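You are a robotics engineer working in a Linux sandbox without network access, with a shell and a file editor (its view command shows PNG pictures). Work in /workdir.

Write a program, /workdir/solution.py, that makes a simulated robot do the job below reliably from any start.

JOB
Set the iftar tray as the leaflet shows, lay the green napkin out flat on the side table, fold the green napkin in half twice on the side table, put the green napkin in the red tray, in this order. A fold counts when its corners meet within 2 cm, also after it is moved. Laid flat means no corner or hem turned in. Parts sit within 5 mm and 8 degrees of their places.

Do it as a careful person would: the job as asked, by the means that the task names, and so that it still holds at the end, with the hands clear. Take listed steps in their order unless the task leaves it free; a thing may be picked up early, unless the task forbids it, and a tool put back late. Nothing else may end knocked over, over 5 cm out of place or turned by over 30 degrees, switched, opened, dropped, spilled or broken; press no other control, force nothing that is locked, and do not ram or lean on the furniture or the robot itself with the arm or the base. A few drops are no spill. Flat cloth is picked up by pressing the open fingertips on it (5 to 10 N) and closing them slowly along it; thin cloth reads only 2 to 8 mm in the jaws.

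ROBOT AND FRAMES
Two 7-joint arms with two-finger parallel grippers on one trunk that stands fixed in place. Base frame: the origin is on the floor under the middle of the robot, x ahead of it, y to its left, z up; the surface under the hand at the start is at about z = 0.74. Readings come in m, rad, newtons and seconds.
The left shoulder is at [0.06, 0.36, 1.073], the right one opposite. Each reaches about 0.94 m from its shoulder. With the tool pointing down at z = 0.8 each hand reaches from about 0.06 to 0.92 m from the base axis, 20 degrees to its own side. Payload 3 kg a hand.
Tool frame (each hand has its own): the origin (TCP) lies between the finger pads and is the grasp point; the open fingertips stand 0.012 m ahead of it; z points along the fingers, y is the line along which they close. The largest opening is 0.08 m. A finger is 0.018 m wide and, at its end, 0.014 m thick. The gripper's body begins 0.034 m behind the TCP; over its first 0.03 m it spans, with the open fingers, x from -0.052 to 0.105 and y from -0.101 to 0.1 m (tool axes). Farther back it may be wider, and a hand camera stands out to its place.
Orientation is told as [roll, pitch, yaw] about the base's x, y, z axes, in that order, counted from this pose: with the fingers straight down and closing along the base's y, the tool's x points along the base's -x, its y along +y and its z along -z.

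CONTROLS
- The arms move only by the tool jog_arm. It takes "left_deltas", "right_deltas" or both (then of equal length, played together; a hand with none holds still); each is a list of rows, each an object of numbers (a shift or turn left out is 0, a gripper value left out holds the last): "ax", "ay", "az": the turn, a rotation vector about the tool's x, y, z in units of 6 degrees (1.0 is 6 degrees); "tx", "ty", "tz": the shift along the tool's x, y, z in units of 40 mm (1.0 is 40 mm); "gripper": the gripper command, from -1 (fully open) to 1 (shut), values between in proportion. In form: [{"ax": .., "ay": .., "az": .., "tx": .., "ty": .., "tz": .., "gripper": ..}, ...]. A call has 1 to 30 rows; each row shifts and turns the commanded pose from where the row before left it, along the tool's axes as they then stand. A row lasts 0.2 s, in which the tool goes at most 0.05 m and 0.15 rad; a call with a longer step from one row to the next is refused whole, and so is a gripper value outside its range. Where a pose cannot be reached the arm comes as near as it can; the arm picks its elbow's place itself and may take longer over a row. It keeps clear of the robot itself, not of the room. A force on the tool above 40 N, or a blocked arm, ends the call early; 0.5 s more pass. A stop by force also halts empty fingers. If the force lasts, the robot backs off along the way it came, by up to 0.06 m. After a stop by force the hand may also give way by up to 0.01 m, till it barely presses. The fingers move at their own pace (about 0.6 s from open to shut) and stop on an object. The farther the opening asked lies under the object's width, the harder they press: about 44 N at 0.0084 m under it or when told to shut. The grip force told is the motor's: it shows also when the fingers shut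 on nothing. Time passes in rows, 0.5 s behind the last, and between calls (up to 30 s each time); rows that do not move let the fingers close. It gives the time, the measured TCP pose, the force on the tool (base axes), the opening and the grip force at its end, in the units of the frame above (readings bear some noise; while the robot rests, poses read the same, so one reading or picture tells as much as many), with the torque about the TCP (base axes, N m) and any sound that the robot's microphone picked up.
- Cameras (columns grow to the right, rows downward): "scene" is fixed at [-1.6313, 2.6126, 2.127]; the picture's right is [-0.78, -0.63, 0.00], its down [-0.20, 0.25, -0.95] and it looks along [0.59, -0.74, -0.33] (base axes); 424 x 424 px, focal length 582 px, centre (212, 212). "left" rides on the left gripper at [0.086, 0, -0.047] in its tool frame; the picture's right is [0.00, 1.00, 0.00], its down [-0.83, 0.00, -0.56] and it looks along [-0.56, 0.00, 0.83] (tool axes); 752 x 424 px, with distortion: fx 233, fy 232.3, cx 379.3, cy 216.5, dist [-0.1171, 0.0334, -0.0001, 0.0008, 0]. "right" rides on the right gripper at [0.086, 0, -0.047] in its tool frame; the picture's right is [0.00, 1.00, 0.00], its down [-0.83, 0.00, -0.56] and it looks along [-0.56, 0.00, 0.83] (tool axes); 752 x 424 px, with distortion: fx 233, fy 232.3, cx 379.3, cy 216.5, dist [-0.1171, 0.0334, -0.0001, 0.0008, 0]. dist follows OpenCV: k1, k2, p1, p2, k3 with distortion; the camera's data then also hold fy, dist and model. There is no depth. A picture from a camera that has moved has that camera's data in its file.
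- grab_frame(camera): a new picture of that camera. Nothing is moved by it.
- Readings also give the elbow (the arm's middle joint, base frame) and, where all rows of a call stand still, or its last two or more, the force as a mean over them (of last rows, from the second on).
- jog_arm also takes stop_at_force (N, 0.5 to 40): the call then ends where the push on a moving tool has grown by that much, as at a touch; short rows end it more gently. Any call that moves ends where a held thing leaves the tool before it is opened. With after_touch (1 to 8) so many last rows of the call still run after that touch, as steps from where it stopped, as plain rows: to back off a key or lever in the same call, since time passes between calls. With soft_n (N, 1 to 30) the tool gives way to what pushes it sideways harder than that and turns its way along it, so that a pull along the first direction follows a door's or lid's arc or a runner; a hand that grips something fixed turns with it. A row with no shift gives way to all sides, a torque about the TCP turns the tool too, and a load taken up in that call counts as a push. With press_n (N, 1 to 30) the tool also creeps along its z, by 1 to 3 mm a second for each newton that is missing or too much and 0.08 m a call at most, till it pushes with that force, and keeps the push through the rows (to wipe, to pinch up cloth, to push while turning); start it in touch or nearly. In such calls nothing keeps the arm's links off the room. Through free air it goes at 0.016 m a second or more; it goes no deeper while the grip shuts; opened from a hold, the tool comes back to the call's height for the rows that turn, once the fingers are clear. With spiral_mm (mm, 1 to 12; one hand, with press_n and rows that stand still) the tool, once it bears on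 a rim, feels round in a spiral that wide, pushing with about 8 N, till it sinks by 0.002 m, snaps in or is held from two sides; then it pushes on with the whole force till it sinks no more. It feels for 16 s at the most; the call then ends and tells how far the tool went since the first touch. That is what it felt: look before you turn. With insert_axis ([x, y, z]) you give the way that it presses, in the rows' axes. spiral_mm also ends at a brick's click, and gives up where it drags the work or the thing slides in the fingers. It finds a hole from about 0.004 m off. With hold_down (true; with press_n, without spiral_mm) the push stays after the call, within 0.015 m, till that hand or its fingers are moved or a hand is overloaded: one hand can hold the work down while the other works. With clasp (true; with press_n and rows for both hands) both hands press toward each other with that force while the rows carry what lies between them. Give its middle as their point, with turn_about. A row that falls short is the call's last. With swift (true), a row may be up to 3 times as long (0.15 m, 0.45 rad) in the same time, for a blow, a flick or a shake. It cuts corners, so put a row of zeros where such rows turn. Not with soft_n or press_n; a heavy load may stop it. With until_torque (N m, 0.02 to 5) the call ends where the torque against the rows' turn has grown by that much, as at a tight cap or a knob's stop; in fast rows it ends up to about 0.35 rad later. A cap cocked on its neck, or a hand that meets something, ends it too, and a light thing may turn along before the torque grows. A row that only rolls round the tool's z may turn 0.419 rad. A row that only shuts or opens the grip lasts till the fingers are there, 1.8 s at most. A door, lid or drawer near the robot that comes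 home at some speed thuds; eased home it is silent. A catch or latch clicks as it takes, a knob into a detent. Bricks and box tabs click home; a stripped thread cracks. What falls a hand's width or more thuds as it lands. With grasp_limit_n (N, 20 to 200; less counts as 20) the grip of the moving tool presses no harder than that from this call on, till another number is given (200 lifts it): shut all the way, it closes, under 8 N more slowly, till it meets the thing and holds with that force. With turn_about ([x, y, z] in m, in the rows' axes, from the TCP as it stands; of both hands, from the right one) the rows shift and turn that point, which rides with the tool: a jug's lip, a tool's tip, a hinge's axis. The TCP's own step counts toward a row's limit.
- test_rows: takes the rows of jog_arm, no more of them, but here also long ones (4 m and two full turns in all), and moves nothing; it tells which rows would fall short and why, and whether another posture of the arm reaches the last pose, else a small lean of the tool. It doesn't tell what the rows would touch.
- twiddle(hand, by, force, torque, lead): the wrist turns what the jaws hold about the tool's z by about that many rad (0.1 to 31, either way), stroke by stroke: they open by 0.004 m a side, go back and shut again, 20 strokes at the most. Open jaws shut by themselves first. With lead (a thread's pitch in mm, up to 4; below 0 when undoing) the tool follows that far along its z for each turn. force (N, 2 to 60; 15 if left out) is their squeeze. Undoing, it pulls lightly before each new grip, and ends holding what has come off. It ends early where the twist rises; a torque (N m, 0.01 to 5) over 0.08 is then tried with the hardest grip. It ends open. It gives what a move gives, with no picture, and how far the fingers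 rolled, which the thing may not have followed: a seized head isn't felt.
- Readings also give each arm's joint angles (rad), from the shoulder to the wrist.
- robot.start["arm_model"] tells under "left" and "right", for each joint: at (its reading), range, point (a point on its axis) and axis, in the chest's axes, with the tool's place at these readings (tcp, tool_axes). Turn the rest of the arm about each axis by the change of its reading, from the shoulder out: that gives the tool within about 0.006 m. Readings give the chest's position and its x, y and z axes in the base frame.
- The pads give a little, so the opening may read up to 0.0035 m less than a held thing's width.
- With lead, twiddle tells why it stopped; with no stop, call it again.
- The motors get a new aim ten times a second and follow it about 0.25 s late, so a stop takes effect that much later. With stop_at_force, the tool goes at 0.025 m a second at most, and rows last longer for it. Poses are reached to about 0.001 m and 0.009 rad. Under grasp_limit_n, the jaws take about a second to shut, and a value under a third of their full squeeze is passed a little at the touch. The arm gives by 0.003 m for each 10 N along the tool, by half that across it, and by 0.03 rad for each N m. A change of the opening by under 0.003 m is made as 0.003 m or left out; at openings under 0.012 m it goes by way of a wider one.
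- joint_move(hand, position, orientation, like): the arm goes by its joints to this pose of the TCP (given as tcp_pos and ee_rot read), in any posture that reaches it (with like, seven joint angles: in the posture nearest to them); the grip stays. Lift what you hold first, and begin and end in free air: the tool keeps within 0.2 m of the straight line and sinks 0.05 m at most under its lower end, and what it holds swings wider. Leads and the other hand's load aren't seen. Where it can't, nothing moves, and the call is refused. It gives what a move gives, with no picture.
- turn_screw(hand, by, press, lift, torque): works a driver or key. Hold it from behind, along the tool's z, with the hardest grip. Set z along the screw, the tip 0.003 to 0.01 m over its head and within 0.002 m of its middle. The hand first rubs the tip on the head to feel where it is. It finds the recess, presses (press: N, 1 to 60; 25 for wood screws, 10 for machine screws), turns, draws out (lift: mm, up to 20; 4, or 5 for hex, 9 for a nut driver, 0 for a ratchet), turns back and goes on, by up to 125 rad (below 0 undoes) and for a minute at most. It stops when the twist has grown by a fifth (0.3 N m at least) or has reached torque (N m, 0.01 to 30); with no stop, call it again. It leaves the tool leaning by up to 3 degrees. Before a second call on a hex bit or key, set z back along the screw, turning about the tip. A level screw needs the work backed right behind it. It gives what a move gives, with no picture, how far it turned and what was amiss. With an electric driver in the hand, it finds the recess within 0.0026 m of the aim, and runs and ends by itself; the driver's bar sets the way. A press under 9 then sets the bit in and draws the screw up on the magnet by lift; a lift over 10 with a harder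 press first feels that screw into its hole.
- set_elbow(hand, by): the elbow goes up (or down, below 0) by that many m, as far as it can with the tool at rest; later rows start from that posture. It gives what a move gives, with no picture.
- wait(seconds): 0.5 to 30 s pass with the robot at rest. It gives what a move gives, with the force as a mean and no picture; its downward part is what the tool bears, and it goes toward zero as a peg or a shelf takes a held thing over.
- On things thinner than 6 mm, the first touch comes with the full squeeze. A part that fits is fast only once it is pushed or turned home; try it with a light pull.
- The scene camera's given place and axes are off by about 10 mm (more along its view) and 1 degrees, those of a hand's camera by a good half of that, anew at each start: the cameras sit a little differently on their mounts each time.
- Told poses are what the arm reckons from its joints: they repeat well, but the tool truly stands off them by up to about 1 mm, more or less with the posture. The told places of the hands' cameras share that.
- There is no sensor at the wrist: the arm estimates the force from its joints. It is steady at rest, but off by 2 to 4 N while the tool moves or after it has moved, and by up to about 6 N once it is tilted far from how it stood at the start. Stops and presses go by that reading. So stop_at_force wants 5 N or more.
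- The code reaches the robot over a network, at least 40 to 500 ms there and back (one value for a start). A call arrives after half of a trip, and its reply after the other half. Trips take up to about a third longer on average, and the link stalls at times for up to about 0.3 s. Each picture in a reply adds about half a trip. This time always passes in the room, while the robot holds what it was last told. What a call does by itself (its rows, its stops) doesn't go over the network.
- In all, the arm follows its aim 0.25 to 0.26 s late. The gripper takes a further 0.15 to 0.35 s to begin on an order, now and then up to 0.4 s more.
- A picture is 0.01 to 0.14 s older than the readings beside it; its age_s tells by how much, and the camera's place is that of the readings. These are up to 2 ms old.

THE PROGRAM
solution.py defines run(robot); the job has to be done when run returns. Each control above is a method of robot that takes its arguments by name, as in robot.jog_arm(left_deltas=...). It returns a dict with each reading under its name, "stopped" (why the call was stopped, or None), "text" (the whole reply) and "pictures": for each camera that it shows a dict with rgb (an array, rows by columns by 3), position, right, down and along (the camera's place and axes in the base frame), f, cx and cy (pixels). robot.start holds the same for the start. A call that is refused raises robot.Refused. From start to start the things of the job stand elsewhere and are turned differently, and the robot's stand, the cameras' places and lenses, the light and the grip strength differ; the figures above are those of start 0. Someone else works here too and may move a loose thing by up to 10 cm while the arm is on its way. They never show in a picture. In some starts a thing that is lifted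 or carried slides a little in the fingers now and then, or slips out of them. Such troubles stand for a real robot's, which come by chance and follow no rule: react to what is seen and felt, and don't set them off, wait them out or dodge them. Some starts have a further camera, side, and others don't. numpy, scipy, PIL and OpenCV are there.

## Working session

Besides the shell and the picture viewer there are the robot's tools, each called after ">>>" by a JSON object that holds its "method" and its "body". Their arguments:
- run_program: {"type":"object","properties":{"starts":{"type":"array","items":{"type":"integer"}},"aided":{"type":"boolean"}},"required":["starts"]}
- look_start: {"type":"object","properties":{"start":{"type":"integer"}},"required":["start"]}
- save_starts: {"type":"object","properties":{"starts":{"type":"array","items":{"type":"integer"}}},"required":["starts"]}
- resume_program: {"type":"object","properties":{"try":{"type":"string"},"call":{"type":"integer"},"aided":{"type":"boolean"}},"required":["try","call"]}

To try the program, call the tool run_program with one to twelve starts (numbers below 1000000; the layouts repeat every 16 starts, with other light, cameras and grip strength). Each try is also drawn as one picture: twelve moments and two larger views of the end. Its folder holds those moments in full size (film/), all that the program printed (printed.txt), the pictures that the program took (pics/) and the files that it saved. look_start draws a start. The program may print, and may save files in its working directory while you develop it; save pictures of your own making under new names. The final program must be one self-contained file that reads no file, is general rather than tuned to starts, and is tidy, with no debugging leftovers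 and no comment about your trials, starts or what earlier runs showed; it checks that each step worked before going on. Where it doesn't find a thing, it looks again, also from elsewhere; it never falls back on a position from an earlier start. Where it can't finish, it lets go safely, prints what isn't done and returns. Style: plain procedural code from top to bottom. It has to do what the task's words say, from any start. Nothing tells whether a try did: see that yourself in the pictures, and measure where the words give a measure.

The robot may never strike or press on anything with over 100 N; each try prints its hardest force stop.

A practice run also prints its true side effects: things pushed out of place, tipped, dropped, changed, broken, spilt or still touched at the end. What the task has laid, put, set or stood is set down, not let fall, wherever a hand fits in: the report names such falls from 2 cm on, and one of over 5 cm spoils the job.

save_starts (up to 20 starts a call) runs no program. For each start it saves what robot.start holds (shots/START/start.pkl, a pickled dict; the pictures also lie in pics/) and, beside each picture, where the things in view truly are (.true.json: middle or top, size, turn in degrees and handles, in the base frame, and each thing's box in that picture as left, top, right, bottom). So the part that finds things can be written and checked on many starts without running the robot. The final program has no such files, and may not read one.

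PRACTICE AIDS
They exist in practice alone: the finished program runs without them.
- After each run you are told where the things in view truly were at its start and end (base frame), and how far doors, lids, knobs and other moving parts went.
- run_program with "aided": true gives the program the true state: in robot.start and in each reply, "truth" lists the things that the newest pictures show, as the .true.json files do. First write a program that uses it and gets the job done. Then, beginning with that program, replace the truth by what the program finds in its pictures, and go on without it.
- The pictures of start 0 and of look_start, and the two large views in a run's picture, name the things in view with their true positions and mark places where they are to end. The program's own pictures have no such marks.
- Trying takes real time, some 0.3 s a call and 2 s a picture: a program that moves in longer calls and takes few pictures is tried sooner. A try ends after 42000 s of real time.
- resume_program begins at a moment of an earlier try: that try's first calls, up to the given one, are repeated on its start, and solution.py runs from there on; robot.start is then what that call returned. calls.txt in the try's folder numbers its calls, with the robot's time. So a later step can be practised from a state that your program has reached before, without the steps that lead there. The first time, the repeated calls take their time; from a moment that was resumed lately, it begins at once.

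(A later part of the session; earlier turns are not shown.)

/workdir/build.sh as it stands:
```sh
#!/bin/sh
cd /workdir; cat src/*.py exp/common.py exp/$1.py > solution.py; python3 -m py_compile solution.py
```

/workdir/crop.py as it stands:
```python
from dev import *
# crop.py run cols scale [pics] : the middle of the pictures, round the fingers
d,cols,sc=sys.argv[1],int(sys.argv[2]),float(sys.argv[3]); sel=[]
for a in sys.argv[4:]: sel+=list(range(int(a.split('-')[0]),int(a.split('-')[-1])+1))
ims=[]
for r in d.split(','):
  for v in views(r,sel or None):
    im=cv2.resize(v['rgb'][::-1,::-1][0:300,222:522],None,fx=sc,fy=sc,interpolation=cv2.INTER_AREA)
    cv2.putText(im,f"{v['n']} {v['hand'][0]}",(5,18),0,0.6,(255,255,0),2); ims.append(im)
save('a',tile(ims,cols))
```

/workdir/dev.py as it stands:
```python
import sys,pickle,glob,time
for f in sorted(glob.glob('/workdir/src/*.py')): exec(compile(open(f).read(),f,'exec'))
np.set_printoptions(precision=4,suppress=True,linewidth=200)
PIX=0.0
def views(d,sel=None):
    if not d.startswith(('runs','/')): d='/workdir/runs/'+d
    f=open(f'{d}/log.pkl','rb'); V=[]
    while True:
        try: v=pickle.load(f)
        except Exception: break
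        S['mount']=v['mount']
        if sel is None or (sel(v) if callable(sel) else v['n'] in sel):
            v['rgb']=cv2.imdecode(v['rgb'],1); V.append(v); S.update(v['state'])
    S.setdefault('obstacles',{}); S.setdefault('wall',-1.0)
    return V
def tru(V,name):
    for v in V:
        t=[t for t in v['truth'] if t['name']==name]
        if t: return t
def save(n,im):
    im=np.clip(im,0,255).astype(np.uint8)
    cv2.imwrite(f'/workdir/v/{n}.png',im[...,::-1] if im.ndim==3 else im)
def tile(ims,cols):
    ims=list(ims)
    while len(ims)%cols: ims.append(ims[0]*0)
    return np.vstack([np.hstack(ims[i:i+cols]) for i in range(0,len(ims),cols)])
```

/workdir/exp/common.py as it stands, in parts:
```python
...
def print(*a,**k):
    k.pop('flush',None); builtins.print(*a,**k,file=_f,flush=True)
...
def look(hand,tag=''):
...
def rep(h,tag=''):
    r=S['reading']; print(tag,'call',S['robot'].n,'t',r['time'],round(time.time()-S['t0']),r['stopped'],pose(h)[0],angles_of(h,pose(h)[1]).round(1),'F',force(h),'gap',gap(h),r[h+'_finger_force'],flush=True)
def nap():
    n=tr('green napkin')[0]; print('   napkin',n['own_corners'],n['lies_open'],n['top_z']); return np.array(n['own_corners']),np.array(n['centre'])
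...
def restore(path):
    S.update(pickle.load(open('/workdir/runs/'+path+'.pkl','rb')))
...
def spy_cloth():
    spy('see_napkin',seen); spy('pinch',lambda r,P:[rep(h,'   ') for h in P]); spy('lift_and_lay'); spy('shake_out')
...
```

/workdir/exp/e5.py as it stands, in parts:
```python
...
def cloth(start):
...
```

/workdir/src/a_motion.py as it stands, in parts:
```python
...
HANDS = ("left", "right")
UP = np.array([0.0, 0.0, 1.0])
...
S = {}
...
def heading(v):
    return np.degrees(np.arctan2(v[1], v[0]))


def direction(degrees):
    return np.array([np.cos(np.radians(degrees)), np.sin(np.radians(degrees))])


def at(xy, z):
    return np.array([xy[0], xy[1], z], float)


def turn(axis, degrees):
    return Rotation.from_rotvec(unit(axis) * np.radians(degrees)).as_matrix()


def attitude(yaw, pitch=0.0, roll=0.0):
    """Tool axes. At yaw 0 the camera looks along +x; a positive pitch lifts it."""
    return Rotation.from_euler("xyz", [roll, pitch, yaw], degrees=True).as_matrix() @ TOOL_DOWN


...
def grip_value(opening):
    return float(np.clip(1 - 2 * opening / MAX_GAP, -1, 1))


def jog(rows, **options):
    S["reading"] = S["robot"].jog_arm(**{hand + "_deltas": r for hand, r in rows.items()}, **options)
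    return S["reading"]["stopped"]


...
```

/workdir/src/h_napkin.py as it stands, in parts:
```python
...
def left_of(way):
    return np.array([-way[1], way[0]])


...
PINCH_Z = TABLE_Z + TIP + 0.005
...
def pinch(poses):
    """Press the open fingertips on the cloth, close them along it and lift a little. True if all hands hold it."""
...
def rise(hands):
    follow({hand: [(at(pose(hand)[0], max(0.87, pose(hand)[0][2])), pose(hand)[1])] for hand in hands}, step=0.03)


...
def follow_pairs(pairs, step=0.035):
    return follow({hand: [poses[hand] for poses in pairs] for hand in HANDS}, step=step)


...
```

```bash
cd /workdir; grep -v "empty 0.02" runs/022_start4/log.txt | cut -c1-160
```

```text
above 7.7 0.7597 [ 0.6 -0.3  1.7] [-0.2  -0.09  0.05] 0.04 0.0 [-0.1  0.3]
down2 8.7 0.7582 [0.1 0.3 2.3] [-0.2  -0.28  0.11] 0.04 0.1 [-0.1  0.3]
down2 9.7 0.7557 [0.8 0.1 2. ] [-0.17 -0.11  0.06] 0.04 0.1 [-0.1  0.3]
down2 10.7 0.7534 [0.2 0.4 2.6] [-0.14 -0.38 -0.13] 0.04 0.0 [-0.1  0.3]
down2 11.7 0.7523 [ 0.4 -0.3  4.8] [-0.13 -0.12 -0.14] 0.04 0.1 [-0.1  0.2]
down2 12.7 0.7522 [-0.1  0.8  6.6] [-0.36 -0.2  -0.08] 0.0398 0.1 [ 0.  -0.1]
still 13.9 0.7522 [0.4 0.1 8.2] [-0.2  -0.02 -0.1 ] 0.04 0.1 [ 0.  -0.1]
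    ! 10 jog_arm stopped in row 1 (left hand): the force on the tool passed its limit at 40 N (the readings are from after the stop); the commanded pose is now 
close 15.2 0.7522 [0.9 0.6 1.9] [-0.31  0.12  0.12] 0.0299 0.1 [ 0.  -0.1]
close 16.6 0.7522 [0.9 0.7 1.9] [-0.32  0.12  0.12] 0.015 0.1 [ 0.  -0.1]
close 18.0 0.7522 [0.9 0.6 1.9] [-0.31  0.12  0.12] 0.0 24.9 [ 0.  -0.1]
open 19.4 0.7522 [0.9 0.6 1.9] [-0.32  0.12  0.12] 0.02 0.1 [ 0.  -0.1]
open 20.8 0.7522 [0.8 0.5 1.9] [-0.31  0.11  0.12] 0.04 0.0 [ 0.  -0.1]
up10 21.8 0.7621 [ 1.5  0.6 -2.5] [-0.03 -0.02  0.01] 0.04 0.0 [0. 0.]
empty 0.0015 23.2 0.762 [ 1.5  0.4 -2.4] [-0.02 -0.01  0.  ] 0.0 24.9 [ 0.  -0.1]
empty 0.0008 25.8 0.762 [ 1.5  0.4 -2.3] [-0.02 -0.02  0.01] 0.0 25.2 [ 0.  -0.1]
empty 0.0003 28.4 0.762 [ 1.5  0.4 -2.4] [-0.02 -0.02  0.01] 0.0 25.6 [ 0.  -0.1]
empty 0 30.8 0.762 [ 1.6  0.5 -2.4] [-0.03 -0.01  0.01] 0.0 24.2 [ 0.  -0.1]
above 36.0 0.7611 [ 1.2 -0.9  1. ] [-0.01 -0.04 -0.08] 0.04 0.1 [0.1 0. ]
down2 37.0 0.7589 [ 1.3 -0.9  0.4] [-0.07 -0.14  0.22] 0.04 0.0 [0.1 0. ]
down2 38.0 0.7567 [ 2.2 -1.   0.9] [-0.01 -0.19  0.08] 0.04 0.0 [0.1 0. ]
down2 39.1 0.7548 [ 2.4 -0.6  1.4] [-0.19  0.19  0.19] 0.04 0.1 [0.1 0. ]
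down2 40.1 0.7528 [ 2.7 -0.5  1.7] [-0.1   0.13  0.07] 0.04 0.0 [0.1 0. ]
down2 41.1 0.752 [ 2.  -0.6  3.8] [-0.11  0.22  0.1 ] 0.04 0.0 [0. 0.]
still 42.3 0.752 [ 2.  -0.8  3.8] [-0.1   0.21  0.09] 0.04 0.3 [ 0.  -0.1]
close 43.5 0.752 [ 2.2 -0.2  5.2] [-0.27  0.12  0.17] 0.0301 0.3 [ 0.  -0.1]
close 44.9 0.752 [0.  0.  6.4] [-0.27  0.06  0.13] 0.0152 0.3 [ 0.  -0.1]
close 46.1 0.752 [-0.5  0.1  6.5] [-0.27  0.16  0.13] 0.0 23.3 [ 0.  -0.1]
open 47.9 0.752 [ 2.5 -0.1  0.6] [-0.14  0.12  0.11] 0.02 0.0 [ 0.  -0.1]
open 49.3 0.752 [2.3 0.5 0.4] [-0.15  0.09  0.12] 0.04 0.1 [ 0.  -0.1]
up10 50.3 0.7607 [ 1.9  0.4 -0.7] [-0.16  0.02  0.02] 0.04 0.1 [0. 0.]
empty 0.0015 51.9 0.7606 [ 1.9  0.3 -0.7] [-0.15  0.03  0.02] 0.0 25.0 [ 0.  -0.1]
empty 0.0008 54.9 0.7606 [ 1.8  0.3 -0.6] [-0.15  0.01  0.02] 0.0 25.2 [ 0.  -0.1]
empty 0.0003 57.7 0.7606 [ 1.9  0.3 -0.7] [-0.15  0.02  0.03] 0.0 25.1 [ 0.  -0.1]
empty 0 60.8 0.7606 [ 1.9  0.4 -0.7] [-0.16  0.02  0.03] 0.0 24.9 [ 0.  -0.1]
```

```bash
cd /workdir
cat > exp/e8.py <<'E'
def diag(P,ang):
    return {h:(p,turn(UP,s*ang)@A) for (h,(p,A)),s in zip(P.items(),(-1,1))}
def main(robot):
    restore('019_start4/flat'); spy_cloth(); spot=S['spot']
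    for ang,a,b in ((-90,0.04,0.012),(-90,0.04,0.012),(45,0.036,0.036)):
        C=nap()[0]; m=(C[0,:2]+C[1,:2])/2; yaw=heading(C[0]-C[1]); way=left_of(direction(yaw)); m=m-b*way
        L=np.linalg.norm(C[0]-C[1]); span=max(L-a*2,0.216)
        if L<0.275: break
        if not pinch(diag(pair2(m,yaw,span,PINCH_Z),ang)): break
        e=spot+[-0.12,0]; way=np.array([-1.,0])
        P=lambda b,z,s=0:diag(pair2(e-way*b,90,span-s,0.752+z),ang)
        follow_pairs([P(0.1,0.2),P(0.24,0.22)]); look('right'); look('left'); rep('left'); rep('right')
        follow_pairs([P(0.12,0.1),P(0.0,0.025)],0.025); nap()
        follow_pairs([P(0.0,0.005)],0.012); look('right'); look('left'); nap()
        jog({h:[{}]*4+[{'gripper':grip_value(w)} for w in (0.02,0.035,0.048)] for h in HANDS},press_n=4); nap(); rep('right')
        rise(HANDS); look('right'); look('left'); print('AFTER',a)
    nap()
def pair2(m,yaw,span,z): return {h:(at(m+s*direction(yaw)*span/2,z),attitude(yaw-90-90*s)) for h,s in zip(HANDS,(1,-1))}
E
./build.sh e8; rm v/a.png
```

```text
(no output)
```

>>> {"method": "resume_program", "body": {"try": "019_start4", "call": 61, "aided": true}}

```text
start 4: the program ran to its end; ended at 198 s after 5 calls; force stops 0; side effects: napkin is still touched; picture: runs/023_start4/film.png
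truly, at the start (base frame, m): red tray middle [0.424, -0.219, 0.748], turned -97.0 degrees; steel coaster middle [0.376, -0.582, 0.758], turned 56.0 degrees; tea glass middle [0.663, -0.561, 0.767], turned -85.0 degrees; glass cover middle [0.543, -0.46, 0.766], turned -90.0 degrees; date bowl middle [0.398, -0.469, 0.762], turned -90.0 degrees; date middle [0.294, -0.461, 0.759], turned -115.0 degrees; date middle [0.449, -0.606, 0.749], turned 149.0 degrees; date middle [0.479, -0.473, 0.759], turned 92.0 degrees; green napkin middle [0.398, 0.035, 0.757], its own corners [[0.36, 0.022, 0.741], [0.319, 0.079, 0.743], [0.37, 0.103, 0.759], [0.468, -0.062, 0.741]], 31% lying open; side table top [0.625, -0.265, 0.74], turned -90.0 degrees; red tray top [0.369, -0.213, 0.744], turned -97.0 degrees; wooden board middle [0.433, -0.504, 0.745], turned -90.0 degrees; iftar tray leaflet middle [0.768, -0.273, 0.873], turned -100.0 degrees
truly, at the end (base frame, m): red tray middle [0.424, -0.219, 0.748], turned -97.0 degrees; steel coaster middle [0.376, -0.582, 0.758], turned 56.0 degrees; tea glass middle [0.663, -0.561, 0.767], turned -85.0 degrees; glass cover middle [0.543, -0.46, 0.766], turned -90.0 degrees; date bowl middle [0.398, -0.469, 0.762], turned -90.0 degrees; date middle [0.479, -0.473, 0.759], turned 92.0 degrees; green napkin middle [0.481, 0.113, 0.745], its own corners [[0.341, 0.238, 0.741], [0.325, -0.017, 0.741], [0.624, -0.038, 0.747], [0.624, 0.234, 0.741]], 88% lying open; side table top [0.625, -0.265, 0.74], turned -90.0 degrees; red tray top [0.369, -0.213, 0.744], turned -97.0 degrees
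```

```bash
cd /workdir; grep -v -E "pic [0-9]" runs/023_start4/log.txt | cut -c1-200; python3 crop.py 023_start4 6 0.8
```

```text
   napkin [[0.341, 0.256, 0.741], [0.341, -0.036, 0.751], [0.633, -0.037, 0.741], [0.624, 0.233, 0.741]] 0.92 0.765
pinch call 5 t 197.7: {..} -> False
    call 5 t 197.7 112 None [0.3539 0.2188 0.7758] [ 0.1  0.1 -0.3] F [1.6 1.1 0.3] gap 0.0022 7.0
    call 5 t 197.7 112 None [0.3527 0.0012 0.7753] [ 0.  -0.1 -0.1] F [-0.1 -1.6 -0.9] gap 0.0009 0.1
   napkin [[0.341, 0.238, 0.741], [0.325, -0.017, 0.741], [0.624, -0.038, 0.747], [0.624, 0.234, 0.741]] 0.88 0.775Traceback (most recent call last):
  File "/workdir/crop.py", line 10, in <module>
    save('a',tile(ims,cols))
             ~~~~^^^^^^^^^^
  File "/workdir/dev.py", line 26, in tile
    return np.vstack([np.hstack(ims[i:i+cols]) for i in range(0,len(ims),cols)])
           ~~~~~~~~~^^^^^^^^^^^^^^^^^^^^^^^^^^^^^^^^^^^^^^^^^^^^^^^^^^^^^^^^^^^^
    return _nx.concatenate(arrs, 0, dtype=dtype, casting=casting)
           ~~~~~~~~~~~~~~~^^^^^^^^^^^^^^^^^^^^^^^^^^^^^^^^^^^^^^^
ValueError: need at least one array to concatenate
```

View /workdir/v/a.png

```text
The path /workdir/v/a.png does not exist. Please provide a valid path.
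```

```bash
cd /workdir && ls && wc -l src/*.py exp/*.py && cat build.sh
```

```text
__pycache__
ba.py
build.sh
crop.py
dev.py
exp
mont.py
naps.py
pics
runs
sheet.py
shots
solution.py
src
start0
t2.py
t3.py
t4.py
t5.py
tab.py
v
  125 src/a_motion.py
   91 src/b_camera.py
  119 src/c_tray.py
  176 src/d_room.py
  242 src/e_parts.py
  264 src/h_napkin.py
   85 exp/common.py
    9 exp/e1.py
   21 exp/e2.py
   18 exp/e3.py
   69 exp/e4.py
   66 exp/e5.py
   10 exp/e6.py
   14 exp/e7.py
   18 exp/e8.py
   12 exp/e9.py
 1339 total
#!/bin/sh
cd /workdir; cat src/*.py exp/common.py exp/$1.py > solution.py; python3 -m py_compile solution.py
```

```bash
cd /workdir && cat src/a_motion.py src/b_camera.py
```

```text
import itertools

import cv2
import numpy as np
from scipy import ndimage
from scipy.optimize import least_squares
from scipy.spatial.transform import Rotation

HANDS = ("left", "right")
UP = np.array([0.0, 0.0, 1.0])
TOOL_DOWN = np.diag([-1.0, 1.0, -1.0])
TIP = 0.012           # fingertips ahead of the TCP
MAX_GAP = 0.08

# What the program knows: the robot, its last readings, and all that it has measured.
S = {}


# ---------------------------------------------------------------- geometry

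def unit(v):
    return np.asarray(v, float) / max(np.linalg.norm(v), 1e-12)


def wrap(angle, period=360.0):
    return (angle + period / 2) % period - period / 2


def heading(v):
    return np.degrees(np.arctan2(v[1], v[0]))


def direction(degrees):
    return np.array([np.cos(np.radians(degrees)), np.sin(np.radians(degrees))])


def at(xy, z):
    return np.array([xy[0], xy[1], z], float)


def turn(axis, degrees):
    return Rotation.from_rotvec(unit(axis) * np.radians(degrees)).as_matrix()


def attitude(yaw, pitch=0.0, roll=0.0):
    """Tool axes. At yaw 0 the camera looks along +x; a positive pitch lifts it."""
    return Rotation.from_euler("xyz", [roll, pitch, yaw], degrees=True).as_matrix() @ TOOL_DOWN


# ---------------------------------------------------------------- moving

def pose(hand):
    reading = S["reading"]
    axes = Rotation.from_euler("xyz", reading[hand + "_ee_rot"]).as_matrix() @ TOOL_DOWN
    return np.array(reading[hand + "_tcp_pos"]), axes


def gap(hand):
    return S["reading"][hand + "_finger_gap"]


def force(hand):
    return np.array(S["reading"][hand + "_wrist_force"])


def grip_value(opening):
    return float(np.clip(1 - 2 * opening / MAX_GAP, -1, 1))


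def jog(rows, **options):
    S["reading"] = S["robot"].jog_arm(**{hand + "_deltas": r for hand, r in rows.items()}, **options)
    return S["reading"]["stopped"]


def angles_of(hand, axes):
    """Yaw, pitch and roll, with the yaw counted within the span of this hand's wrist."""
    roll, pitch, yaw = Rotation.from_matrix(axes @ TOOL_DOWN).as_euler("xyz", degrees=True)
    middle = 70.0 if hand == "right" else -70.0
    return np.array([middle + wrap(yaw - middle), pitch, roll])


def row_between(a, b):
    shift = a[1].T @ (b[0] - a[0]) / 0.04
    twist = Rotation.from_matrix(a[1].T @ b[1]).as_rotvec(degrees=True) / 6
    return dict(zip(("tx", "ty", "tz", "ax", "ay", "az"), map(float, (*shift, *twist))))


def rows_along(paths, step, swing=7.5):
    """Rows that lead each hand through its poses, the hands keeping pace."""
    last = {hand: pose(hand) for hand in paths}
    rows = {hand: [] for hand in paths}
    for goals in zip(*paths.values()):
        legs = {hand: (last[hand][0], np.asarray(goal[0]) - last[hand][0], angles_of(hand, last[hand][1]),
                       angles_of(hand, goal[1]) - angles_of(hand, last[hand][1]))
                for hand, goal in zip(paths, goals)}
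        count = max(max(np.linalg.norm(leg[1]) / step, np.abs(leg[3]).sum() / swing) for leg in legs.values())
        count = max(1, int(np.ceil(count)))
        for hand, (place, shift, angles, change) in legs.items():
            for part in np.arange(1, count + 1) / count:
                here = place + part * shift, attitude(*(angles + part * change))
                rows[hand].append(row_between(last[hand], here))
                last[hand] = here
    return rows


def follow(paths, step=0.045, opening=None, **options):
    """Move through the poses in paths[hand]. Gives the reason of a stop, or None."""
    rows = rows_along(paths, step)
    if opening is not None:
        for r in rows.values():
            r[0]["gripper"] = grip_value(opening)
    for first in range(0, len(next(iter(rows.values()))), 30):
        stopped = jog({hand: r[first:first + 30] for hand, r in rows.items()}, **options)
        if stopped:
            return stopped
    return None


def move(hand, place, axes=None, **options):
    return follow({hand: [(np.asarray(place, float), pose(hand)[1] if axes is None else axes)]}, **options)


def set_fingers(hand, opening, **options):
    jog({hand: [{"gripper": grip_value(opening)}]}, **options)
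    return gap(hand)


# ---------------------------------------------------------------- cameras

# A hand's camera in its tool frame, as built; the true mount is measured at each start.
CAMERA_PLACE = np.array([0.086, 0.0, -0.047])
CAMERA_AXES = np.array([[0.0, 1.0, 0.0], [-0.827, 0.0, -0.5622], [-0.5622, 0.0, 0.827]]).T


def look(hand):
    """A new picture of this hand's camera, with the pose and opening that the hand had."""
    picture = S["robot"].grab_frame(camera=hand)["pictures"][hand]
    return dict(picture, hand=hand, tool=pose(hand), gap=gap(hand))


def camera_pose(view):
    """Place and axes (right, down, along) of a view's camera, with its mount corrected."""
    mount = S["mount"][view["hand"]]
    place, axes = view["tool"]
    return place + axes @ (CAMERA_PLACE + CAMERA_AXES @ mount[:3]), axes @ CAMERA_AXES @ cv2.Rodrigues(mount[3:])[0]


def project(view, points):
    """Pixels of base-frame points; those that the lens cannot see land far outside the picture."""
    place, axes = camera_pose(view)
    local = (np.asarray(points) - place) @ axes
    depth = np.maximum(local[..., 2], 1e-6)
    x, y = np.clip(local[..., 0] / depth, -3, 3), np.clip(local[..., 1] / depth, -3, 3)
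    k1, k2, p1, p2, k3 = view["dist"]
    r2 = x * x + y * y
    radial = 1 + r2 * (k1 + r2 * (k2 + r2 * k3))
    return np.stack([view["f"] * (x * radial + 2 * p1 * x * y + p2 * (r2 + 2 * x * x)) + view["cx"] - 0.5,
                     view["fy"] * (y * radial + 2 * p2 * x * y + p1 * (r2 + 2 * y * y)) + view["cy"] - 0.5], -1)


def rays(view, pixels):
    """The camera's place and the unit directions in which it sees the pixels."""
    place, axes = camera_pose(view)
    lens = np.array([[view["f"], 0, view["cx"] - 0.5], [0, view["fy"], view["cy"] - 0.5], [0, 0, 1]])
    flat = cv2.undistortPointsIter(np.array(pixels, float).reshape(-1, 1, 2), lens, np.array(view["dist"], float),
                                   None, None, (cv2.TERM_CRITERIA_COUNT, 25, 0))[:, 0]
    ways = np.column_stack([flat, np.ones(len(flat))]) @ axes.T
    return place, ways / np.linalg.norm(ways, axis=1, keepdims=True)


def on_plane(view, pixels, z):
    place, ways = rays(view, pixels)
    return place[:2] + ways[:, :2] * ((z - place[2]) / np.minimum(ways[:, 2], -1e-3))[:, None]


def sample(image, pixels):
    pixels = np.asarray(pixels, np.float32)
    return cv2.remap(image, pixels[..., 0], pixels[..., 1], cv2.INTER_LINEAR)


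def box_corners(xs, ys, zs):
    return np.array([[x, y, z] for x in xs for y in ys for z in zs])


def clear_pixels(view):
    """1 where the picture shows the room, 0 where the hand's own fingers and body may hide it."""
    if "clear" not in view:
        clear = np.zeros(view["rgb"].shape[:2], np.uint8)
        clear[2:-2, 2:-2] = 1
        place, axes = view["tool"]
        half = view["gap"] / 2
        parts = [box_corners([0.0, 0.035], np.linspace(-0.1, 0.1, 9), [-0.032, -0.06])]
        for side in (-1, 1):
            pad = box_corners([-0.011, 0.011], side * (half + np.array([-0.003, 0.017])), [-0.012, 0.014])
            root = box_corners([-0.013, 0.013], side * (half + np.array([-0.003, 0.031])), [-0.03, -0.06])
            parts += [pad, np.vstack([pad[::2], root])]
        for part in parts:
            cv2.fillConvexPoly(clear, cv2.convexHull(project(view, place + part @ axes.T).astype(np.int32)), 0)
        view["clear"] = clear
    return view["clear"]


def plan_grid(low, high, cell):
    """The xy of every cell of a plan; rows run along x, columns along y."""
    return np.stack(np.meshgrid(np.arange(low[0], high[0], cell), np.arange(low[1], high[1], cell), indexing="ij"), -1)


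def raised(xy, z):
    xy = np.asarray(xy, float)
    return np.concatenate([xy, np.full(xy.shape[:-1] + (1,), z)], -1)


def plan_of(view, grid, z):
    """The view as seen from straight above at height z, and where it is valid."""
    pixels = project(view, raised(grid, z))
    return sample(view["rgb"], pixels).astype(np.float32), sample(clear_pixels(view), pixels) > 0
```

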